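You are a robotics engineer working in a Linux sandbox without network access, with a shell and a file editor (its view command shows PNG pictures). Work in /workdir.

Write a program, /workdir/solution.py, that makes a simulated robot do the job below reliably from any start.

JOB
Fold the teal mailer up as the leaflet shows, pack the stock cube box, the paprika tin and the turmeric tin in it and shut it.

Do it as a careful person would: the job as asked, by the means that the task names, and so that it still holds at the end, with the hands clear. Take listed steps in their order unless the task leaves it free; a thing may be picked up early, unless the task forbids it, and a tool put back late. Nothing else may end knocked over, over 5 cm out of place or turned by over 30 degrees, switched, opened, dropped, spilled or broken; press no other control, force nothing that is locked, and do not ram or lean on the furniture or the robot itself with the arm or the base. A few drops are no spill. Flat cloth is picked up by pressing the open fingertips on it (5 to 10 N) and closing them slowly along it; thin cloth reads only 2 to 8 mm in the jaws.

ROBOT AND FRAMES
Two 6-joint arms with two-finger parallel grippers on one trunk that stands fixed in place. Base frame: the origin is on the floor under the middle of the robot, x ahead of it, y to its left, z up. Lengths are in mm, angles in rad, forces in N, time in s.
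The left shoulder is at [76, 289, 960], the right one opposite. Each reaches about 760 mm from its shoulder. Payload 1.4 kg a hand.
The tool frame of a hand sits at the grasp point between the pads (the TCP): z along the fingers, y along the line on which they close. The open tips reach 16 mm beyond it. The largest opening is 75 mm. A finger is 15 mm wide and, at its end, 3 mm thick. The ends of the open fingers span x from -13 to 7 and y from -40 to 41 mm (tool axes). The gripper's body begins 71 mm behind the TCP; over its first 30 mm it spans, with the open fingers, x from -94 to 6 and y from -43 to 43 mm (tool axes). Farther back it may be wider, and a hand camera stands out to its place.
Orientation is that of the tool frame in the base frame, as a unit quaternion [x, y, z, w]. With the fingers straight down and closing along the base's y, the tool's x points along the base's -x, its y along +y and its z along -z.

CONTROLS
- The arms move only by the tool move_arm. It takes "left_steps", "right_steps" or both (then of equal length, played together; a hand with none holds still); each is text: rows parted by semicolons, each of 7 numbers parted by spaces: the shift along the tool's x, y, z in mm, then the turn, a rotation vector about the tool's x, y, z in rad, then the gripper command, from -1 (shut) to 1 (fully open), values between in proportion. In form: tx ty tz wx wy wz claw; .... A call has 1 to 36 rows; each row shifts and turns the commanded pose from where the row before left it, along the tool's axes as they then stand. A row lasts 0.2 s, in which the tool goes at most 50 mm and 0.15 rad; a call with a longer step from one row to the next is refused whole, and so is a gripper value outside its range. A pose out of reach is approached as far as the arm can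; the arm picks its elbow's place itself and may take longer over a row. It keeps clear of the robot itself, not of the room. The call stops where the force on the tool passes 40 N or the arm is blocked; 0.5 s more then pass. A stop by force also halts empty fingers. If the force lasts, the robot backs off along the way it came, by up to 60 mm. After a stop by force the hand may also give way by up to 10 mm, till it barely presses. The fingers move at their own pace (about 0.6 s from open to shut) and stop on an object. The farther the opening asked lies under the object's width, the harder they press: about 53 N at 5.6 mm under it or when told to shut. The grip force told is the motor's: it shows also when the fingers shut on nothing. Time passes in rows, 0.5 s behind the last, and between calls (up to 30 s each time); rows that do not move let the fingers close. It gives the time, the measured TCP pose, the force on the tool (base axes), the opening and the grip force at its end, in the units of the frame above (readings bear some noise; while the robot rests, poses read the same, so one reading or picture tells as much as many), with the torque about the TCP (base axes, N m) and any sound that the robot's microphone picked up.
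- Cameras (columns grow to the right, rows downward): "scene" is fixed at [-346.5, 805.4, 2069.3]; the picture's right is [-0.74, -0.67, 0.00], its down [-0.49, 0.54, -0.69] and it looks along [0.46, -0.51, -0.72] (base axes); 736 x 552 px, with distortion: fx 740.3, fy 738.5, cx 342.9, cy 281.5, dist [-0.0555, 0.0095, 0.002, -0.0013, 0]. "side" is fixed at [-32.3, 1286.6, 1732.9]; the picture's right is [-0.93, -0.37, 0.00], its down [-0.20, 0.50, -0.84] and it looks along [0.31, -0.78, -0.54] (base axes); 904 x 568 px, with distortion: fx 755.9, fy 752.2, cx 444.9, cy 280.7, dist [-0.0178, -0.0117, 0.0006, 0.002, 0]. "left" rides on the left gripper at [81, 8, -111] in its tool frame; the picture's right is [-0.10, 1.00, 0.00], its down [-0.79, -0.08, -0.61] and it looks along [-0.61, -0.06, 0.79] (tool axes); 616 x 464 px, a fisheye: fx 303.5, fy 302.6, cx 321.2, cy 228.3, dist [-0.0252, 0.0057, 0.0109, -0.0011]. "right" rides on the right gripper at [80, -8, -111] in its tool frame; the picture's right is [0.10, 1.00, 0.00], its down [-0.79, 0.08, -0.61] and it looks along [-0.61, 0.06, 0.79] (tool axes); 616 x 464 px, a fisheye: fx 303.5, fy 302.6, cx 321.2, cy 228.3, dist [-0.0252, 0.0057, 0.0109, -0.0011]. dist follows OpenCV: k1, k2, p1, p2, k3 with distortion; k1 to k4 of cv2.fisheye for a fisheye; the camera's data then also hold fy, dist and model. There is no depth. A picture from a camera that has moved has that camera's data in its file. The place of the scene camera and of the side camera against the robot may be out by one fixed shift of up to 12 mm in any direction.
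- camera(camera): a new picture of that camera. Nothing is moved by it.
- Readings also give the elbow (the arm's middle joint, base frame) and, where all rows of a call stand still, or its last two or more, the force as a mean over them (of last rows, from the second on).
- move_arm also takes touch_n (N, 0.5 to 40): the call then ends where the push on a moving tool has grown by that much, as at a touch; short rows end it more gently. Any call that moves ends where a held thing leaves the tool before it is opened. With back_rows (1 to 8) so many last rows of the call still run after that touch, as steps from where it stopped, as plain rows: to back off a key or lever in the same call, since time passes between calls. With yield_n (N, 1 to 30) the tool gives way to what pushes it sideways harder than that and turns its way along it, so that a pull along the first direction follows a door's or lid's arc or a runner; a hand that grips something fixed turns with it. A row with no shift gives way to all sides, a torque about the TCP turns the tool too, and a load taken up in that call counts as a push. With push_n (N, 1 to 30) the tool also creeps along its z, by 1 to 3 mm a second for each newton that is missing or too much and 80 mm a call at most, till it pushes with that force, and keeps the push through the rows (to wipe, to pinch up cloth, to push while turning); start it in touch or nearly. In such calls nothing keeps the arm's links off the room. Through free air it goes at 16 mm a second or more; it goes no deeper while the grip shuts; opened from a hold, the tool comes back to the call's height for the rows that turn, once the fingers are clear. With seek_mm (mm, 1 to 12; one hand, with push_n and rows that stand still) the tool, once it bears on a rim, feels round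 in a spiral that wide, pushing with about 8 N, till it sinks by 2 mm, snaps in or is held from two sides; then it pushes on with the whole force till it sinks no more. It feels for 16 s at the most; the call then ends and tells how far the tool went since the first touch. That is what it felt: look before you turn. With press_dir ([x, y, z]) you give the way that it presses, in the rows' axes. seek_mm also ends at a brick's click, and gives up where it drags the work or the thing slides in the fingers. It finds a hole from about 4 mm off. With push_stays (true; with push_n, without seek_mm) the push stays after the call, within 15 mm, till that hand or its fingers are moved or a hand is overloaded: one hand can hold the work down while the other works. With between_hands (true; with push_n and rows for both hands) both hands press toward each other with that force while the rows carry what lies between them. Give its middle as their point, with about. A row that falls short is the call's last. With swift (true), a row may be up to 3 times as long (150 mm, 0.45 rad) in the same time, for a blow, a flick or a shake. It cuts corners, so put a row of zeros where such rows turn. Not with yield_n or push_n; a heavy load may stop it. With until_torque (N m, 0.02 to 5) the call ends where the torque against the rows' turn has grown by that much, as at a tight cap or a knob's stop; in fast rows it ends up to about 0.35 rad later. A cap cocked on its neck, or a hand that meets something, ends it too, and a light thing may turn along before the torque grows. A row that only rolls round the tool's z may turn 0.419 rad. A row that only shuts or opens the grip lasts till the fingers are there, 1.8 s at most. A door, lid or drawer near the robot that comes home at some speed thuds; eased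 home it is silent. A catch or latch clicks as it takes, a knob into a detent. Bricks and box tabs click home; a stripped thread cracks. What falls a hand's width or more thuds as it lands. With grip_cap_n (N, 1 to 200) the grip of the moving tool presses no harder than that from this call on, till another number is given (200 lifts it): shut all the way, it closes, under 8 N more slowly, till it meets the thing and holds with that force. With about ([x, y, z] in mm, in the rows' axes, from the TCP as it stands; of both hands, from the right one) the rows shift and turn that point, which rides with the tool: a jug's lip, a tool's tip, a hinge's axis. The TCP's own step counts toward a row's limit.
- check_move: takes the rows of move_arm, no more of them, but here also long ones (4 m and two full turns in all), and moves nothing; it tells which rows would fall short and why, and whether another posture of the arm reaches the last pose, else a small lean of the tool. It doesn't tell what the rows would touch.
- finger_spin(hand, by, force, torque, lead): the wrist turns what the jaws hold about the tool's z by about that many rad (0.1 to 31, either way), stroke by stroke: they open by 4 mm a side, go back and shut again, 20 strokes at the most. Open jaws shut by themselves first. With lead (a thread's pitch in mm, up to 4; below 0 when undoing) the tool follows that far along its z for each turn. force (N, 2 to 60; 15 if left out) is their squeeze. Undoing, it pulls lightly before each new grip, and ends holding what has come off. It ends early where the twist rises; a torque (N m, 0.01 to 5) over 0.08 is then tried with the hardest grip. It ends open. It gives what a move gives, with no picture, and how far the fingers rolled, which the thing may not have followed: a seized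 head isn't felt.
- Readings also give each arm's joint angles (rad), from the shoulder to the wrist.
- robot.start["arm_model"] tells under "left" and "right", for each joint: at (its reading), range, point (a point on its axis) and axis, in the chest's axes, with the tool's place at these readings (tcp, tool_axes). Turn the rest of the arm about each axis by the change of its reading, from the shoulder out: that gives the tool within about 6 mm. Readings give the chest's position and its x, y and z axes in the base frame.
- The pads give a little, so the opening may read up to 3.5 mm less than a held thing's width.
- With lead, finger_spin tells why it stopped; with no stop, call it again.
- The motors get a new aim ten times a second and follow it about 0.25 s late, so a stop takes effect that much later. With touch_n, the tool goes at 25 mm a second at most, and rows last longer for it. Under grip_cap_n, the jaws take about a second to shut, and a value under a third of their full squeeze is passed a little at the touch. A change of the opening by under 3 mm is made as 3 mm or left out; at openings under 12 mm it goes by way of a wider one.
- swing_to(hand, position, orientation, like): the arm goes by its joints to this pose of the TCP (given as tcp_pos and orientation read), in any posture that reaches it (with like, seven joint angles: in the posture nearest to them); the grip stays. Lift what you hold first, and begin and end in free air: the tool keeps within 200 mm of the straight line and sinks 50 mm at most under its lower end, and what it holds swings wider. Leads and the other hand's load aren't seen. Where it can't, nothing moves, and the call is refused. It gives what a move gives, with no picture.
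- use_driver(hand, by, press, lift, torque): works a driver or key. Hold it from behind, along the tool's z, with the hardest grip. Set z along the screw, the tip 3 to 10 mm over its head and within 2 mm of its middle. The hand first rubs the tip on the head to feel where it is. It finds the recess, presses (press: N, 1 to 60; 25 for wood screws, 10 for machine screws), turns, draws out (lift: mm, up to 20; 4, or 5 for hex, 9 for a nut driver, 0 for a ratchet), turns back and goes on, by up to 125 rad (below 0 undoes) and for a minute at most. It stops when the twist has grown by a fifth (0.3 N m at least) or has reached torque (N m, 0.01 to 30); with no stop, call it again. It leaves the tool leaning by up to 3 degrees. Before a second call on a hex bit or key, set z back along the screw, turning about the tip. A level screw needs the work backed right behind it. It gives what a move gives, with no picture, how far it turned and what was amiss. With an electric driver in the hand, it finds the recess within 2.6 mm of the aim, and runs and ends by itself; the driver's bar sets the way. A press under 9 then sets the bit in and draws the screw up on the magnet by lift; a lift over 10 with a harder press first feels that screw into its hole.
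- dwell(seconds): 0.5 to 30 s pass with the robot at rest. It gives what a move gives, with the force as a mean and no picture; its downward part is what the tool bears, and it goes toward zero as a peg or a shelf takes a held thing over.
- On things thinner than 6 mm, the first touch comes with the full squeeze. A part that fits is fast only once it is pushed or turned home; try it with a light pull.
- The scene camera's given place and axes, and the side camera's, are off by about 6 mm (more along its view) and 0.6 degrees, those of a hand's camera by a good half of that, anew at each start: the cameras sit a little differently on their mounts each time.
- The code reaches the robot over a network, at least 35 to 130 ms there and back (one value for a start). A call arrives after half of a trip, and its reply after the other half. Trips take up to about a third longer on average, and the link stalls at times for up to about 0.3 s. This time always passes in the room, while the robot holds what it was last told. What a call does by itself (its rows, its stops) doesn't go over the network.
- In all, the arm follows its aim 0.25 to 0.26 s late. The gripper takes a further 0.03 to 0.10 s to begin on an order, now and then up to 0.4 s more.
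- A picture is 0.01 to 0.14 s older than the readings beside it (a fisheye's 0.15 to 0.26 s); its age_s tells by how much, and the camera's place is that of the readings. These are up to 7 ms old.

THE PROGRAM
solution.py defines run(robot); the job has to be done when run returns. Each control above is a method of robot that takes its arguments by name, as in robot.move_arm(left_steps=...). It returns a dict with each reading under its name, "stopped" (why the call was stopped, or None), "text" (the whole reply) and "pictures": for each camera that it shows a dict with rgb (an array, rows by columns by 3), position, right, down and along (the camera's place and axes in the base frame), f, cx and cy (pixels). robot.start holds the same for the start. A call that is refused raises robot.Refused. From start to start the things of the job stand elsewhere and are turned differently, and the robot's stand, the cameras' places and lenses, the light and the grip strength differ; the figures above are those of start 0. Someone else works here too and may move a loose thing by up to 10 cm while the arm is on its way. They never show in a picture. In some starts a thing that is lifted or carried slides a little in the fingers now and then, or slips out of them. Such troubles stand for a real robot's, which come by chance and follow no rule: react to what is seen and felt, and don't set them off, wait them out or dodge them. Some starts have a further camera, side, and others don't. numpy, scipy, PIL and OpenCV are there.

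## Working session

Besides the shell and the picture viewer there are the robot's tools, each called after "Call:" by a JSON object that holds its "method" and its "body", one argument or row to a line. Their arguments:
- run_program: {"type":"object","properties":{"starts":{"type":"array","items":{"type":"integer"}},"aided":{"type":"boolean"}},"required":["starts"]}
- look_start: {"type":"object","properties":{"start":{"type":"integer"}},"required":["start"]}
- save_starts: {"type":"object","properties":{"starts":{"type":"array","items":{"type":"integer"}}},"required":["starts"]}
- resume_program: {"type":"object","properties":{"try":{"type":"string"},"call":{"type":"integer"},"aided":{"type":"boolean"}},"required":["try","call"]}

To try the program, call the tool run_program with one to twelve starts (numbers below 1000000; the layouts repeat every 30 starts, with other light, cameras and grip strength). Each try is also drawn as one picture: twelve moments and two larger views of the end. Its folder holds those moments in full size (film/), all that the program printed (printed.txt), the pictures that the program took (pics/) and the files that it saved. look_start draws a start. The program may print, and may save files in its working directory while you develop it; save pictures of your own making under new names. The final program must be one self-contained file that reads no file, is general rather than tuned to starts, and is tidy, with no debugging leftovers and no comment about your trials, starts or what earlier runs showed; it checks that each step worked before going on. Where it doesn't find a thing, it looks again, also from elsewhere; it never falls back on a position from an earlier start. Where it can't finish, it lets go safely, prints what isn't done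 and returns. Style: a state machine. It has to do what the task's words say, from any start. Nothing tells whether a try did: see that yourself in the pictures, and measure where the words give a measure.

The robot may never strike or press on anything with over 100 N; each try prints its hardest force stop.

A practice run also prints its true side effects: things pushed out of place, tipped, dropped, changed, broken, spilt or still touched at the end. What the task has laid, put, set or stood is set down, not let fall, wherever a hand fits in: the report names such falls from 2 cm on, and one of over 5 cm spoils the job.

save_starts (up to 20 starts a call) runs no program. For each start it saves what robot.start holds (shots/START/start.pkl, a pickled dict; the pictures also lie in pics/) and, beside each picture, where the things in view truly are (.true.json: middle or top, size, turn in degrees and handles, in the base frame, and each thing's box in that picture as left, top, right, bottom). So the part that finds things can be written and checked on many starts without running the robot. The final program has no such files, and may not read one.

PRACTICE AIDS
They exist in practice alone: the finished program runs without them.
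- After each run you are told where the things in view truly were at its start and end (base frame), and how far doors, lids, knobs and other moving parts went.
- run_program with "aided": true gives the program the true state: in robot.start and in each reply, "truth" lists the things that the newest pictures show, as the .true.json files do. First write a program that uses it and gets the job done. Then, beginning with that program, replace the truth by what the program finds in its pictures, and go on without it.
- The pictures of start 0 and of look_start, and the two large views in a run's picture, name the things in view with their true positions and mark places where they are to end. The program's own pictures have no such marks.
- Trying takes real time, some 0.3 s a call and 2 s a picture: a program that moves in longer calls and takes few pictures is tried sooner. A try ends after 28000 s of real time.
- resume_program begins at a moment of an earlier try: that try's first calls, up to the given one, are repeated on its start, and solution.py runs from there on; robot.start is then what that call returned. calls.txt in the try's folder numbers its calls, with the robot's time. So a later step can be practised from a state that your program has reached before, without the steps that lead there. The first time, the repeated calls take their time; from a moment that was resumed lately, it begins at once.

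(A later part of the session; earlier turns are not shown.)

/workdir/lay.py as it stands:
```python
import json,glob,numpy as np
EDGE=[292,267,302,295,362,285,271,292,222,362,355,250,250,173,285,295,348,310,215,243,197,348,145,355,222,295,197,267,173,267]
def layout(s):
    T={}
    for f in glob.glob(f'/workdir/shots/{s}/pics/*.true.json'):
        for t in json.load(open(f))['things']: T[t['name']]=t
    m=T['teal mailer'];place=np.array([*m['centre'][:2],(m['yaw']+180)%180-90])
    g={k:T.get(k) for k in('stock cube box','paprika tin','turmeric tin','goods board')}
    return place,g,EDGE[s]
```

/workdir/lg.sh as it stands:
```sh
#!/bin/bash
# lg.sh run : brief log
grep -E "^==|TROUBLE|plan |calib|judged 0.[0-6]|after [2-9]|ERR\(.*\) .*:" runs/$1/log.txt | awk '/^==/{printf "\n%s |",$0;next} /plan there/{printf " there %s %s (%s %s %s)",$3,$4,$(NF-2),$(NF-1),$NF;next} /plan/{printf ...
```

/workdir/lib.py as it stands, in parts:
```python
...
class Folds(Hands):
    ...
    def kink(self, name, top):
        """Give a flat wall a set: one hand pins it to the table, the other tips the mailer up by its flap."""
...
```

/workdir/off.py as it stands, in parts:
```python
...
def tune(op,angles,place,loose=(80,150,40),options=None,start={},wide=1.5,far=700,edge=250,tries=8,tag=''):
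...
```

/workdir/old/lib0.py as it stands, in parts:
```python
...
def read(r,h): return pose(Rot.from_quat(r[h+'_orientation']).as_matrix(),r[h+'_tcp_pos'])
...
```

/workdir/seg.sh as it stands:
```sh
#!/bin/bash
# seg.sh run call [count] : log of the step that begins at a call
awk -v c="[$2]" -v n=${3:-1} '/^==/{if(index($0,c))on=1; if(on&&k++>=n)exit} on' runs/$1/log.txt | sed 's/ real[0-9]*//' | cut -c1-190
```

Call:
{"method": "run_program", "body": {
  "starts": [37,46],
  "aided": true
}}

```text
start 37: the program ran to its end; ended at 714 s after 341 calls; force stops 0; side effects: none; picture: runs/096_start37/film.png
truly, at the start (base frame, mm): teal mailer middle [440.0, 37.0, 741.0], turned -68.0 degrees; stock cube box middle [542.0, -317.0, 762.0], turned -112.0 degrees; teal mailer inside top [444.0, 39.0, 743.0], turned -68.0 degrees; paprika tin middle [464.0, -285.0, 762.0], turned -112.0 degrees; turmeric tin middle [385.0, -253.0, 762.0], turned -112.0 degrees; teal mailer front wall middle [359.0, 4.0, 741.0], turned to 0.0 degrees (shut 90.0, open 0.0); goods board middle [464.0, -285.0, 746.0], turned -112.0 degrees; teal mailer left front ear middle [314.0, 116.0, 741.0], turned to -0.0 degrees (shut 90.0, open 0.0); teal mailer right front ear middle [406.0, -108.0, 741.0], turned to -0.0 degrees (shut 90.0, open 0.0); teal mailer left outer wall middle [392.0, 155.0, 741.0], turned to -0.0 degrees (shut 90.0, open 0.0); teal mailer left wall top middle [379.0, 185.0, 741.0], turned to 0.0 degrees (shut 90.0, open 0.0); teal mailer left inner wall middle [367.0, 215.0, 741.0], turned to 0.0 degrees (shut 90.0, open 0.0); teal mailer right outer wall middle [488.0, -81.0, 741.0], turned to -0.0 degrees (shut 90.0, open 0.0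); teal mailer right inner wall middle [513.0, -140.0, 741.0], turned to 0.0 degrees (shut 90.0, open 0.0); teal mailer back wall middle [522.0, 71.0, 741.0], turned to -0.0 degrees (shut 90.0, open 0.0); teal mailer right wall top middle [501.0, -111.0, 741.0], turned to 0.0 degrees (shut 90.0, open 0.0)
truly, at the end (base frame, mm): teal mailer middle [385.0, 46.0, 741.0], turned -58.0 degrees; stock cube box middle [542.0, -317.0, 762.0], turned -112.0 degrees; teal mailer inside top [388.0, 48.0, 743.0], turned -58.0 degrees; paprika tin middle [464.0, -285.0, 762.0], turned -112.0 degrees; turmeric tin middle [385.0, -253.0, 762.0], turned -112.0 degrees; teal mailer tuck flap middle [464.0, 96.0, 937.0], turned to -1.2 degrees (shut 90.0, open 0.0); teal mailer left lid wing middle [388.0, 174.0, 858.0], turned to 21.5 degrees (shut 90.0, open 0.0); teal mailer lid middle [452.0, 88.0, 855.0], turned to 0.6 degrees (shut 90.0, open 0.0); teal mailer right lid wing middle [510.0, -3.0, 856.0], turned to 0.1 degrees (shut 90.0, open 0.0); teal mailer front wall middle [334.0, 13.0, 770.0], turned to 87.6 degrees (shut 90.0, open 0.0); teal mailer left front ear middle [265.0, 112.0, 769.0], turned to -11.2 degrees (shut 90.0, open 0.0); teal mailer right front ear middle [395.0, -91.0, 769.0], turned to -11.2 degrees (shut 90.0, open 0.0); teal mailer left back ear middle [377.0, 184.0, 768.0], turned to -7.8 degrees (shut 90.0, open 0.0); teal mailer left outer wall middle [316.0, 153.0, 742.0], turned to 0.0 degrees (shut 90.0, open 0.0); teal mailer back wall middle [439.0, 80.0, 770.0], turned to 79.4 degrees (shut 90.0, open 0.0); teal mailer left wall top middle [299.0, 180.0, 742.0], turned to -0.0 degrees (shut 90.0, open 0.0)
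truly, parts that move: teal mailer front wall turns from 90 (shut) to 0 (open) degrees: 0 at the start, 0 to 147 on the way, 87.6 at the end; teal mailer left front ear turns from 90 (shut) to 0 (open) degrees: -0 at the start, -25.1 to -0 on the way, -11.2 at the end; teal mailer right front ear turns from 90 (shut) to 0 (open) degrees: -0 at the start, -25.1 to 0.7 on the way, -11.2 at the end; teal mailer left outer wall turns from 90 (shut) to 0 (open) degrees: -0 at the start, -0 to 3.3 on the way, 0 at the end; teal mailer left wall top turns from 90 (shut) to 0 (open) degrees: 0 at the start, 0 to 0 on the way, -0 at the end; teal mailer left inner wall turns from 90 (shut) to 0 (open) degrees: 0 at the start, 0 to 0 on the way, -0 at the end; teal mailer right outer wall turns from 90 (shut) to 0 (open) degrees: -0 at the start, -0 to 3.6 on the way, 0 at the end; teal mailer right inner wall turns from 90 (shut) to 0 (open) degrees: 0 at the start, 0 to 0 on the way, 0 at the end
{'lift the left wing': 2, 'set the back wall': 3, 'set the front wall': 2} shifts 2 mishaps 0 end at turn the left back ear in (382.1,46.8,31.9) F=87 B=79 eLF=-11 eRF=-11 eLB=-8 eRB=-8 oL=-1 oR=-1 tL=3 tR=1 iL=-1 iR=2 wL=22

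start 46: the program ran to its end; ended at 326 s after 172 calls; force stops 0; side effects: none; picture: runs/096_start46/film.png
truly, at the start (base frame, mm): teal mailer middle [491.0, 245.0, 741.0], turned -88.0 degrees; stock cube box middle [659.0, -113.0, 762.0], turned -101.0 degrees; teal mailer inside top [495.0, 245.0, 743.0], turned -88.0 degrees; paprika tin middle [576.0, -98.0, 762.0], turned -101.0 degrees; turmeric tin middle [492.0, -82.0, 762.0], turned -101.0 degrees; teal mailer right front ear middle [408.0, 121.0, 741.0], turned to -0.0 degrees (shut 90.0, open 0.0); teal mailer front wall middle [403.0, 242.0, 741.0], turned to 0.0 degrees (shut 90.0, open 0.0); teal mailer right outer wall middle [495.0, 117.0, 741.0], turned to -0.0 degrees (shut 90.0, open 0.0); teal mailer right wall top middle [496.0, 85.0, 741.0], turned to 0.0 degrees (shut 90.0, open 0.0); teal mailer right inner wall middle [497.0, 53.0, 741.0], turned to 0.0 degrees (shut 90.0, open 0.0); teal mailer left front ear middle [400.0, 363.0, 741.0], turned to -0.0 degrees (shut 90.0, open 0.0); teal mailer left outer wall middle [487.0, 372.0, 741.0], turned to -0.0 degrees (shut 90.0, open 0.0); teal mailer right back ear middle [581.0, 127.0, 741.0], turned to 0.0 degrees (shut 90.0, open 0.0); teal mailer back wall middle [579.0, 248.0, 741.0], turned to -0.0 degrees (shut 90.0, open 0.0); teal mailer left wall top middle [486.0, 405.0, 741.0], turned to 0.0 degrees (shut 90.0, open 0.0); teal mailer left inner wall middle [485.0, 436.0, 741.0], turned to 0.0 degrees (shut 90.0, open 0.0)
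truly, at the end (base frame, mm): teal mailer middle [436.0, 238.0, 741.0], turned -84.0 degrees; stock cube box middle [659.0, -113.0, 762.0], turned -101.0 degrees; teal mailer inside top [440.0, 238.0, 743.0], turned -84.0 degrees; paprika tin middle [576.0, -98.0, 762.0], turned -101.0 degrees; turmeric tin middle [492.0, -82.0, 762.0], turned -101.0 degrees; teal mailer left front ear middle [337.0, 349.0, 742.0], turned to 0.0 degrees (shut 90.0, open 0.0); teal mailer left wall top middle [419.0, 397.0, 742.0], turned to 0.1 degrees (shut 90.0, open 0.0); teal mailer left inner wall middle [415.0, 428.0, 742.0], turned to -0.0 degrees (shut 90.0, open 0.0); teal mailer left outer wall middle [422.0, 364.0, 742.0], turned to 0.0 degrees (shut 90.0, open 0.0); teal mailer front wall middle [348.0, 228.0, 742.0], turned to 0.1 degrees (shut 90.0, open 0.0); teal mailer left lid wing middle [535.0, 355.0, 846.0], turned to 23.1 degrees (shut 90.0, open 0.0); teal mailer left back ear middle [496.0, 366.0, 765.0], turned to 0.1 degrees (shut 90.0, open 0.0); teal mailer lid middle [553.0, 250.0, 841.0], turned to 1.0 degrees (shut 90.0, open 0.0); teal mailer back wall middle [509.0, 245.0, 766.0], turned to 58.8 degrees (shut 90.0, open 0.0); teal mailer tuck flap middle [594.0, 254.0, 912.0], turned to 0.2 degrees (shut 90.0, open 0.0); teal mailer right front ear middle [362.0, 108.0, 742.0], turned to 0.0 degrees (shut 90.0, open 0.0)
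truly, parts that move: teal mailer right front ear turns from 90 (shut) to 0 (open) degrees: -0 at the start, -0 to -0 on the way, 0 at the end; teal mailer front wall turns from 90 (shut) to 0 (open) degrees: 0 at the start, 0 to 0.1 on the way, 0.1 at the end; teal mailer right outer wall turns from 90 (shut) to 0 (open) degrees: -0 at the start, -0 to 0.1 on the way, 0.1 at the end; teal mailer right wall top turns from 90 (shut) to 0 (open) degrees: 0 at the start, 0 to 0.5 on the way, 0.5 at the end; teal mailer right inner wall turns from 90 (shut) to 0 (open) degrees: 0 at the start, 0 to 0 on the way, -0 at the end; teal mailer left front ear turns from 90 (shut) to 0 (open) degrees: -0 at the start, -0 to -0 on the way, 0 at the end; teal mailer left outer wall turns from 90 (shut) to 0 (open) degrees: -0 at the start, -0 to 0.1 on the way, 0 at the end; teal mailer right back ear turns from 90 (shut) to 0 (open) degrees: 0 at the start, 0 to 0 on the way, 0 at the end
Not done: crease the front wall, and all that follows it. Last trouble: the mailer cannot be moved.
{'crease the front wall': 3} shifts 6 mishaps 8 end at crease the front wall (428.8,241.2,6.7) F=-1 B=59 flap=1 eRF=3 eRB=1 oL=-2 oR=-1 tL=1 tR=-5 iL=1 iR=6 wL=23
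```

```bash
cd /workdir; ./lg.sh 096_start37; ./lg.sh 096_start46; awk '/^== /{p=($0~/raise the back/)} p' runs/096_start37/log.txt | cut -c1-150;  awk '/^== /{p=($0~/raise the back/)} p' runs/096_start46/log.txt | cut -c1-150
```

```text
   calibrated [436.4 38.8 21.7] [3 6 3 3 2 2 3 5 2 6 3 3 2 2 3 4 1] M(440,37,22)
lift left wing [57] t94 | 0.3 m6.5 2.7 m7.1
lift left wing [73] t118 | 0.3 m6.5 2.5 m7.4
raise back wall [90] t145 | 0.3 m6.5   judged 0.67 after 1 B=61 wL=28
crease front wall [122] t206 | 0.3 m9.3   judged 0.65 after 1 M(450,43,23)
set back wall [142] t260 | 1.9 m4.7   judged 0.71 after 5 M(405,39,39)
set back wall [178] t344 | 2.9 m4.4 there 0.6 m7.0 (419 59 -0) 42.9 m-3.6 0.4 m10.8
set back wall [192] t375 | 0.9 m6.9   judged 0.73 after 4 M(379,48,51) B=65 lid=6 wL=27
set back wall [227] t459 | 12.4 m-1.6 there 0.6 m7.1 (419 59 -0) 137.6 m-6.4 0.2 m12.4
set back wall [241] t491 | 1.1 m7.4
set front wall [277] t575 | 5.0 m2.4 there 4.7 m5.0 (439 53 -12)
set front wall [310] t653 | 2.4 m7.7
turn left back ear in [341] t713 |

   calibrated [484.4 249.7 2.4] [2 3 5 2 2 3 3 3 2 3 2 2 4 1 2 2 2 2 0] M(491,245,2)
lift left wing [57] t89 | 6.1 m3.4 there 1.9 m6.8 (406 225 10) 0.8 m10.5
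lift left wing [77] t124 | 0.5 m6.3 0.1 m8.1
raise back wall [94] t153 | 0.4 m6.3
crease front wall [129] t211 | 30449.3 m-21.9 there 1.8 m9.3 (434 175 -21) 5963.9 m-35.1 5034.5 m-20.6 3359.9 m-20.2   TROUBLE the mailer cannot be moved   judged 0.69 after 1 ERR(-0,0,-0) iR:4/-0
crease front wall [135] t229 | 38620.1 m-111.2 there 1.6 m7.6 (436 176 -19) 6103.0 m-39.5 4376.4 m-52.6 1433.9 m-19.3   TROUBLE the mailer cannot be moved   judged 0.69 after 1 ERR(0,1,-0) iR:4/-0
crease front wall [141] t248 | 32105.2 m-29.8   TROUBLE there is no room for the hands   judged 0.69 after 1
crease front wall [147] t258 | 49915.6 m-124.2 there 2.0 m7.4 (430 177 -22) 6559.2 m-20.6 5643.3 m-20.7 2065.1 m-24.8   TROUBLE the mailer cannot be moved
crease front wall [153] t275 | 25041.5 m-44.4   TROUBLE there is no room for the hands   judged 0.69 after 1 ERR(-0,-0,-0) iR:6/-0
crease front wall [159] t284 | 75492.1 m-133.6 there 3.0 m11.1 (420 143 -28) 6663.4 m-33.6 6710.1 m-20.5 1511.6 m-18.2   TROUBLE the mailer cannot be moved ERR(-0,-0,-0) iR:5/-0
crease front wall [165] t299 | 26539.3 m-53.9   TROUBLE there is no room for the hands ERR(-0,-1,-0) tR:-5/0 iR:6/-0
crease front wall [171] t308 | 24966.8 m-22.5 there 1.6 m10.1 (437 176 -20) 6445.4 m-20.4 2916.6 m-44.3 5543.5 m-20.9   TROUBLE the mailer cannot be moved

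== raise the back wall [90] t145 real210
  plan 0.3 m6.5 108 43 30 186 32 4 12 90 -46 -20
  confirmed 0.79 [-0.3 0 0.1] wL=22
  felt -0.5 -0.7 M(446,45,23)
  enter h1.7/2.5 table -0.5 off[-1 1 -1] F-3
  enter h3.3/2.5 table -0.5 off[-2 0 0] F3
  enter h3.8/2.5 table -0.5 off[2 3 1] F3 M(447,46,22)
  enter h11.3/11.5 table -0.5 off[-1 0 -1] F-3 wL=27
  enter h12.8/12.8 table -0.5 off[-1 0 -0] F-0
  took w1.9 wL=31
  1.0 lag[1 -1 3] P[0 0 1] H13 s1 B=14 lid=7 wL=32
  2.0 lag[-1 -2 3] P[-2 0 2] H14 s0 B=32 lid=8 wL=33
  3.0 lag[0 -2 2] P[-3 0 2] H13 s1 B=48 wL=34
  4.0 lag[-1 -3 1] P[-3 -1 1] H13 s1 M(448,46,22) B=64
  5.0 lag[0 -4 -1] P[-3 -1 1] H13 s1 B=82
  6.0 lag[0 -5 0] P[-3 -1 -1] H12 s1 B=97
  7.0 lag[-1 -6 1] P[-3 -2 -1] H13 s1 B=111 lid=10
  held B=113 lid=9
  judged 0.67 after 1 B=61 wL=28
  SEEN (445.4,45.9,21.1) F=1 B=61 lid=1 flap=2 eLF=-1 oL=-1 oR=-1 tR=1 iL=1 iR=1 wL=28 wR=1 ERR(2,-1,0) 
== raise the back wall [94] t153 real226
  plan 0.4 m6.3 114 42 30 186 32 5 1 92 -43 -21
  confirmed 0.81 [-0.4 1.1 0 ] wL=17
  felt -0.8 -2.3 M(435,237,6)
  felt -2.3 -2.0
  enter h2.2/2.5 table -2.3 off[-1 1 -2] F-3
  enter h1.9/2.5 table -2.3 off[-1 -1 -3] F-2
  enter h3.2/2.5 table -2.3 off[-1 4 -2] F-2 wL=19
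  enter h10.4/9.7 table -2.3 off[0 1 -2] F0 wL=26
  enter h12.4/10.9 table -2.3 off[0 -2 -1] F0 wL=31
  took w2.8
  1.0 lag[0 2 4] P[0 0 1] H11 s0 B=11 lid=7 wL=33
  2.0 lag[0 1 3] P[-2 0 2] H11 s1 M(435,238,6) B=26 lid=10
  3.0 lag[0 0 2] P[-2 0 2] H11 s2 B=41
  4.0 lag[-1 -2 -0] P[-3 0 2] H12 s2 B=55 wL=32
  5.0 lag[0 -3 -2] P[-3 0 1] H11 s2 B=70 lid=9
  6.0 lag[-1 -2 -3] P[-3 0 -0] H12 s2 B=83 lid=10 wL=33
  7.0 lag[0 -2 -4] P[-3 -1 -1] H11 s2 B=96 lid=12
  8.0 lag[0 -2 -4] P[-2 -1 -2] H11 s2 B=108 lid=14
  8.0 lag[0 -1 -4] P[-2 -1 -3] H11 s2 B=109 lid=13
  held
  judged 0.71 after 1 M(436,238,6) wL=23
  SEEN (429.0,241.4,6.7) F=-1 B=59 flap=1 eRF=-1 eRB=1 oL=-1 oR=-1 tL=1 iL=1 iR=3 wL=23 ERR(-0,-0,-0) 
```

```bash
cd /workdir && ./seg.sh 096_start37 142; ./seg.sh 096_start37 192;./seg.sh 096_start37 241;  ./seg.sh 096_start37 277 2 | grep -v plan; ./seg.sh 096_start37 57
```

```text
== set the back wall [142] t260
  plan 1.9 m4.7 68 -13 -2 46 17 4 21 93 -47 -5
  confirmed 0.69 [-0.9 0 0.1] B=60
  1.0 lag[6 1 -1] P[-2 0 1] H14 s1 M(452,44,23) B=71 wL=31
  2.0 lag[5 0 1] P[-3 0 1] H15 s1 B=82 wL=28
  3.0 lag[5 1 -2] P[-3 0 1] H15 s1 B=93
  4.0 lag[2 1 -6] P[-3 0 -0] H15 s1 B=104
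  5.0 lag[2 3 0] P[-3 0 -2] H14 s1 B=117 wL=27
  6.0 lag[5 2 -1] P[-3 1 -3] H15 s1 B=130
  7.0 lag[1 3 -5] P[-2 1 -4] H16 s1 B=133 lid=-4 wL=25
  let go B=138 eLB=-5 lid=-6 wL=21
  1.0 lag[2 3 -6] P[-1 0 -13] H-2 s0 B=144 eLB=-16
  2.0 lag[-3 -9 19] P[-1 0 -17] H-2 s0 M(393,19,742,39) B=102 eLB=-4 eRB=-4
  held M(383,13,46) B=83
  1.0 lag[0 -12 14] P[0 0 -4] H-2 s0
  1.3 lag[0 -4 6] P[0 -2 -2] H-1 s0
  2.3 lag[-1 2 -0] P[0 -2 -1] H-1 s0
  3.0 lag[0 1 -1] P[0 -1 -0] H-1 s0
  back M(405,39,742,39) B=73 wL=22
  judged 0.71 after 5 M(405,39,39)
  SEEN (402.3,40.1,38.3) F=24 B=73 lid=1 eRF=2 eLB=-4 eRB=-3 oL=-2 oR=-1 tL=2 tR=1 iL=1 iR=1 wL=22 ERR(1,-1,0) 
== set the back wall [192] t375
  plan 0.9 m6.9 66 -15 -2 46 16 5 24 94 -46 -8
  confirmed 0.74 [-1 0.6 0.1]
  1.0 lag[5 -1 -0] P[-2 0 1] H15 s1 M(424,53,16) B=84 wL=26
  2.0 lag[9 1 -2] P[-3 0 1] H15 s1 B=96
  3.0 lag[4 1 -2] P[-3 0 -1] H15 s1 B=106
  4.0 lag[4 0 1] P[-3 0 -2] H14 s1 B=120
  5.0 lag[6 1 -0] P[-3 0 -3] H15 s1 B=131
  6.0 lag[1 2 -4] P[-2 0 -4] H16 s1 B=134 lid=-5 wL=25
  let go M(425,53,17) B=138 eLB=-7 lid=-6 wL=21
  1.0 lag[2 1 -5] P[-1 0 -13] H0 s0 B=145 eLB=-18
  2.0 lag[-3 2 -12] P[-1 0 -17] H1 s0 B=148 eLB=-24
  2.0 lag[-1 -11 19] P[-1 0 -18] H1 s0 M(344,28,48) B=85 eLB=-5 eRB=-5
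  held B=84
  1.0 lag[0 -12 13] P[0 0 -4] H1 s0
  1.4 lag[0 -5 6] P[0 -2 -2] H0 s0
  2.4 lag[0 -1 3] P[0 -2 -1] H0 s0
  3.0 lag[0 1 -0] P[0 -2 -0] H0 s0
  back M(380,48,760,52,t18) B=69 oL=3 oR=3 lid=20 wL=22
  judged 0.73 after 4 M(379,48,51) B=65 lid=6 wL=27
  SEEN (376.1,48.8,50.0) F=24 B=64 lid=6 flap=2 eRF=1 eLB=-5 eRB=-5 oL=-1 oR=-1 tL=2 tR=1 iR=1 wL=27 ERR(1,-1,0) 
== set the back wall [241] t491
  plan 1.1 m7.4 65 -15 -2 46 16 4 23 94 -47 -7
  confirmed 0.76 [-0.8 -0.3 0.1]
  1.0 lag[5 -1 -1] P[-2 0 1] H14 s0 M(418,60,21) B=77 wL=28
  2.0 lag[10 1 -2] P[-3 0 0] H15 s0 B=95
  3.0 lag[6 1 -4] P[-3 0 -0] H14 s0 B=106
  4.0 lag[2 -1 0] P[-3 0 -1] H15 s1 B=118 lid=6 wL=27
  5.0 lag[3 2 -3] P[-3 0 -3] H16 s0 B=126 lid=4
  6.0 lag[-1 3 -6] P[-2 0 -4] H14 s1 B=130 wL=26
  6.0 lag[0 3 -6] P[-2 1 -5] H16 s0 B=131 lid=-3 wL=25
  6.0 lag[1 3 -5] P[-3 1 -6] H13 s0 B=133 lid=-5 wL=24
  let go B=139 eLB=-8 lid=-7 wL=21
  1.0 lag[8 -20 28] P[-1 0 -13] H1 s0 M(377,45,32) B=84 eRB=-8
  2.0 lag[3 -20 19] P[-1 -3 -12] H0 s0
  held
  1.0 lag[-3 -12 13] P[0 0 -4] H1 s0
  1.5 lag[-2 -3 6] P[0 -2 -2] H1 s0
  2.5 lag[1 0 3] P[0 -2 -0] H0 s0
  3.0 lag[-1 1 -1] P[0 -2 0] H1 s0
  back M(378,46,32) B=83
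  judged 0.75 after 1
  SEEN (375.6,47.3,31.0) F=23 B=83 flap=-1 eRF=2 eLB=-8 eRB=-8 oL=-1 oR=-1 tL=4 tR=1 iL=-1 iR=1 wL=22 ERR(1,-1,-0) 
== set the front wall [277] t575
  confirmed 0.64 [-2.1 1.5 0.1]
  1.0 lag[-1 2 -3] P[3 0 -1] H13 s1 w66/66 M(382,47,31) F=25
  2.0 lag[0 6 -4] P[9 0 -3] H17 s2 w66/66 M(383,47,743,32,t1) F=39
  3.0 lag[6 5 -5] P[9 1 -4] H16 s1 w66/66 M(383,47,746,31,t4) F=44
  4.0 lag[17 5 -1] P[8 1 -4] H15 s2 w66/66 M(383,47,746,31,t5) F=45
  4.4 lag[17 5 -2] P[9 2 -5] H13 s2 w66/66 M(383,47,745,31,t4) F=53
  4.6 lag[9 5 -3] P[10 2 -5] H17 s1 w66/66 M(383,47,744,31,t2) F=68
  5.4 lag[9 4 0] P[10 3 -6] H14 s1 w66/66 M(383,47,742,31) F=82
  6.1 lag[5 4 1] P[9 3 -7] H15 s2 w66/66 M(382,48,742,31) F=97
  7.0 lag[6 2 6] P[7 3 -7] H14 s2 w66/66 M(383,47,31) F=112
  8.0 lag[22 -3 16] P[7 3 -9] H15 s1 w66/66 M(384,47,32)
  9.0 lag[36 5 23] P[11 2 -13] H16 s2 w66/66 F=111
  10.0 lag[43 4 15] P[12 2 -15] H15 s1 w66/66 M(385,47,33) F=112
  10.0 lag[44 4 15] P[12 1 -14] H14 s1 w66/66 F=113
  10.0 lag[44 4 16] P[12 1 -14] H15 s2 w66/66
  10.0 lag[44 4 16] P[12 1 -14] H15 s2 w66/66
  10.0 lag[44 4 15] P[12 1 -14] H14 s2 w66/66
  held
  judged 0.72 after 1 M(382,46,32) F=66 B=81
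  SEEN (379.3,47.1,31.0) F=66 B=81 flap=-1 eRF=1 eLB=-8 eRB=-8 oL=-2 oR=-1 tL=4 tR=2 iL=-1 iR=2 wL=21 ERR(1,-1,0) 
== set the front wall [310] t653
  confirmed 0.66 [-1.8 2.3 0.1]
  1.0 lag[0 0 -0] P[1 0 -0] H15 s0 w66/66 M(385,48,31)
  2.0 lag[-2 2 -0] P[4 0 -2] H16 s1 w66/66 M(385,49,742,31) F=81 B=80
  3.0 lag[-2 3 1] P[5 0 -3] H14 s1 w66/66 M(385,48,742,31) F=94
  4.0 lag[3 3 1] P[4 1 -3] H14 s0 w66/66 M(386,48,31) F=102
  5.0 lag[9 3 4] P[4 1 -3] H15 s0 w66/66 M(386,48,742,31) F=109
  5.8 lag[17 1 8] P[6 1 -5] H14 s1 w66/66 M(386,48,32) F=111
  6.2 lag[21 3 11] P[9 1 -7] H17 s1 w66/66 F=116
  7.0 lag[20 5 10] P[12 1 -10] H17 s1 w66/66 M(387,48,32) F=135
  7.8 lag[23 2 3] P[12 1 -14] H14 s0 w66/66 F=139 eLF=-4 eRF=-4
  8.0 lag[23 1 1] P[12 1 -15] H15 s1 w66/66 F=141 eLF=-8 eRF=-8
  8.0 lag[23 1 2] P[12 1 -15] H15 s1 w66/66 F=142 eLF=-11 eRF=-11
  8.0 lag[23 1 3] P[12 1 -15] H14 s1 w66/66 F=143 eLF=-14 eRF=-14
  8.0 lag[22 1 3] P[12 1 -15] H16 s1 w66/66 F=144 eLF=-16 eRF=-16
  8.0 lag[23 2 4] P[12 0 -15] H15 s1 w66/66 eLF=-17 eRF=-17
  held F=147 eLF=-25 eRF=-25 wL=22
  judged 0.77 after 1 M(385,46,32) F=88 B=79 eLF=-11 eRF=-11
  SEEN (382.1,46.8,31.9) F=87 B=79 eLF=-11 eRF=-11 eLB=-8 eRB=-8 oL=-1 oR=-1 tL=3 tR=1 iL=-1 iR=2 wL=22 ERR(1,-1,0) 
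== lift the left wing [57] t94
  plan 0.3 m6.5 108 43 30 186 32 4 12 90 -46 -20
  plan 2.7 m7.1 41
  confirmed 0.82 [-0.1 1.7 0 ]
  shut w56.2 M(440,40,742,23)
  lifted w36.1 M(441,40,742,22) wL=9
  judged 0.81 after 1
  SEEN (437.8,40.5,21.8) tR=1 iL=1 iR=1 wL=10 ERR(0,-1,-0) 
```

```bash
cd /workdir && cat src/[a-y]_*.py > lib.py; cat > /tmp/t1.py <<'E'
exec(open('/workdir/off.py').read())
import sys
B=int(sys.argv[1])
for pl in ((420,60,0),(440,60,-15),(420,200,0),(430,200,-20),(380,60,0)):
    j=tune(lambda j:j.kink('front',64),{'back':B,'left wing':25,'left back ear':-30,'right back ear':-30},pl,loose=(0,0,0),wide=1.5,tries=4,tag=f'kinkF B{B} {pl}',options=[0,1])
E
(python /tmp/t1.py 91 > /tmp/o1.txt &  python /tmp/t1.py 70 > /tmp/o2.txt; wait); cat /tmp/o1.txt /tmp/o2.txt | sed 's/ x=.*|/ |/'
```

```text
kinkF B91 (420, 60, 0) way0 cost 1.2 m5.8 1s along=79 hold heading=52 hold back=-35 hold left=32 grip lean=65 grip v=47 | l:card=6@4
kinkF B91 (420, 60, 0) way1 cost 3.7 m6.5 1s along=81 hold heading=-53 hold back=-33 hold left=-32 grip lean=33 grip v=40 | l:joint=7@4 r:card=7@4
kinkF B91 (440, 60, -15) way0 cost 0.2 m9.9 0s along=70 hold heading=32 hold back=-39 hold left=36 grip lean=79 grip v=48 | 
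kinkF B91 (440, 60, -15) way1 cost 151204.4 m-199.3 1s along=66 hold heading=-30 hold back=-23 hold left=-40 grip lean=5 grip v=133 | l:joint=-199@0 l:trunk=4@4 r:trunk=8@1 r:card=-10@4
kinkF B91 (420, 200, 0) way0 cost 1.6 m6.3 1s along=59 hold heading=49 hold back=-34 hold left=30 grip lean=79 grip v=48 | l:card=6@4
kinkF B91 (420, 200, 0) way1 cost 4492332.3 m-479.6 1s along=58 hold heading=-39 hold back=-33 hold left=-61 grip lean=74 grip v=40 | l:joint=-480@3 l:trunk=-12@4 r:trunk=2@0 r:table=-26@1 r:card=-17@4
kinkF B91 (430, 200, -20) way0 cost 0.2 m9.9 0s along=70 hold heading=32 hold back=-39 hold left=36 grip lean=80 grip v=48 | 
kinkF B91 (430, 200, -20) way1 cost 602713.3 m-286.8 2s along=83 hold heading=-20 hold back=-37 hold left=-45 grip lean=51 grip v=-50 | l:joint=-287@4 l:trunk=0@4 l:card=5@1 r:trunk=-50@0 r:table=5@1 r:card=-1@4
kinkF B91 (380, 60, 0) way0 cost 3.1 m4.8 2s along=79 hold heading=71 hold back=-27 hold left=25 grip lean=62 grip v=44 | l:card=5@4
kinkF B91 (380, 60, 0) way1 cost 21.9 m-6.4 2s along=96 hold heading=42 hold back=-14 hold left=-46 grip lean=36 grip v=41 | l:joint=7@4 r:trunk=8@1 r:table=6@1 r:card=-6@4
kinkF B70 (420, 60, 0) way0 cost 1.0 m7.2 0s along=78 hold heading=52 hold back=-35 hold left=31 grip lean=80 grip v=48 | l:card=7@4
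kinkF B70 (420, 60, 0) way1 cost 901.7 m-18.4 1s along=65 hold heading=-40 hold back=-28 hold left=-34 grip lean=73 grip v=-53 | l:joint=-11@0 l:card=-18@1 r:card=-7@4
kinkF B70 (440, 60, -15) way0 cost 0.3 m9.2 0s along=69 hold heading=11 hold back=-38 hold left=35 grip lean=80 grip v=48 | 
kinkF B70 (440, 60, -15) way1 cost 8890.9 m-19.9 1s along=73 hold heading=-32 hold back=-30 hold left=-51 grip lean=85 grip v=-154 | l:joint=3@0 l:card=-20@0 r:trunk=-13@0 r:table=-0@1 r:card=-12@4
kinkF B70 (420, 200, 0) way0 cost 1.0 m6.0 0s along=79 hold heading=51 hold back=-34 hold left=32 grip lean=83 grip v=48 | l:card=6@4
kinkF B70 (420, 200, 0) way1 cost 64826.0 m-155.7 1s along=55 hold heading=-43 hold back=-40 hold left=-21 grip lean=78 grip v=-121 | l:joint=-156@0 l:card=-21@0 r:trunk=-16@0 r:card=0@4
kinkF B70 (430, 200, -20) way0 cost 0.4 m6.8 0s along=69 hold heading=14 hold back=-37 hold left=35 grip lean=80 grip v=48 | l:card=7@4
kinkF B70 (430, 200, -20) way1 cost 4501797.6 m-452.4 3s along=97 hold heading=86 hold back=-28 hold left=-39 grip lean=54 grip v=-170 | l:joint=-452@0 l:trunk=0@0 l:card=-14@0 r:trunk=6@1 r:table=8@1 r:card=8@4 arms=-12@4
kinkF B70 (380, 60, 0) way0 cost 18.5 m-9.6 1s along=92 hold heading=59 hold back=-18 hold left=28 grip lean=66 grip v=39 | l:card=-10@4
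kinkF B70 (380, 60, 0) way1 cost 29.0 m-3.4 2s along=76 hold heading=-69 hold back=-24 hold left=-29 grip lean=81 grip v=23 | l:joint=3@0 l:card=-1@1 r:card=-3@4
```

```bash
cd /workdir && ls && wc -l src/*.py && cat mk.sh lg.sh seg.sh sub.py e.py e2.py r2.py
```

```text
e.py
e2.py
g1.py
g2.py
g3.py
guard_data.pkl
guard_fit.pkl
lay.py
lg.sh
lib.py
mk.sh
mont.py
off.py
old
parts.py
pics
pr.sh
r1.py
r2.py
rect.py
runs
seg.sh
shots
solution.py
src
start0
sub.py
summ.py
top.py
vis.py
vt.py
x_cal.py
x_dev.py
x_f.py
x_pin2.py
x_pin3.py
x_pinch.py
x_util.py
   186 src/a_geom.py
   131 src/b_cam.py
   175 src/c_arm.py
    84 src/d_flat.py
   122 src/e_model.py
   263 src/f_room.py
   376 src/g_hands.py
   388 src/h_folds.py
    58 src/i_goods.py
   122 src/j_pack.py
   190 src/k_judge.py
   200 src/l_look.py
   116 src/m_job.py
     4 src/n_run.py
    56 src/z_dev.py
  2471 total
#!/bin/bash
# mk.sh exp.py : experiment program = library + aids + experiment
cat src/[a-y]_*.py src/z_dev.py "$@" > solution.py
#!/bin/bash
# lg.sh run : brief log
grep -E "^==|TROUBLE|plan |calib|judged 0.[0-6]|after [2-9]|ERR\(.*\) .*:" runs/$1/log.txt | awk '/^==/{printf "\n%s |",$0;next} /plan there/{printf " there %s %s (%s %s %s)",$3,$4,$(NF-2),$(NF-1),$NF;next} /plan/{printf " %s %s",$2,$3;next} /ERR/{sub(/.*ERR/,"ERR");gsub(/ [A-Za-z]*=[-0-9]*| M\(.*\)/,"")} {printf " %s",$0}' | sed 's/ real[0-9]*//; s/== //; s/ the / /' | cut -c1-230; echo
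#!/bin/bash
# seg.sh run call [count] : log of the step that begins at a call
awk -v c="[$2]" -v n=${3:-1} '/^==/{if(index($0,c))on=1; if(on&&k++>=n)exit} on' runs/$1/log.txt | sed 's/ real[0-9]*//' | cut -c1-190
def sub(f,a,b,n=1):
    f=f if '/' in f or f.endswith('.py') else __import__('glob').glob(f'/workdir/src/{f}_*.py')[0]
    s=open(f).read();assert s.count(a)>=1,(f,a);open(f,'w').write(s.replace(a,b,n))
def run(robot):
    j=Dev(Counted(robot))
    try: j.run()
    except Exception:
        import traceback;print(traceback.format_exc()[-900:])
    j.report()
def run(robot):
    j=Dev(Counted(robot))
    j.stop_at="turn"
    try: j.run()
    except Exception:
        import traceback;print(traceback.format_exc()[-900:])
    j.report()
def run(robot):
    j=resume(robot,'088_start52/ck_0312.pkl');j.aided=True
    j.step,j.action=next(j.leaflet());j.stop_at='turn';j.run(State.WORK)
```

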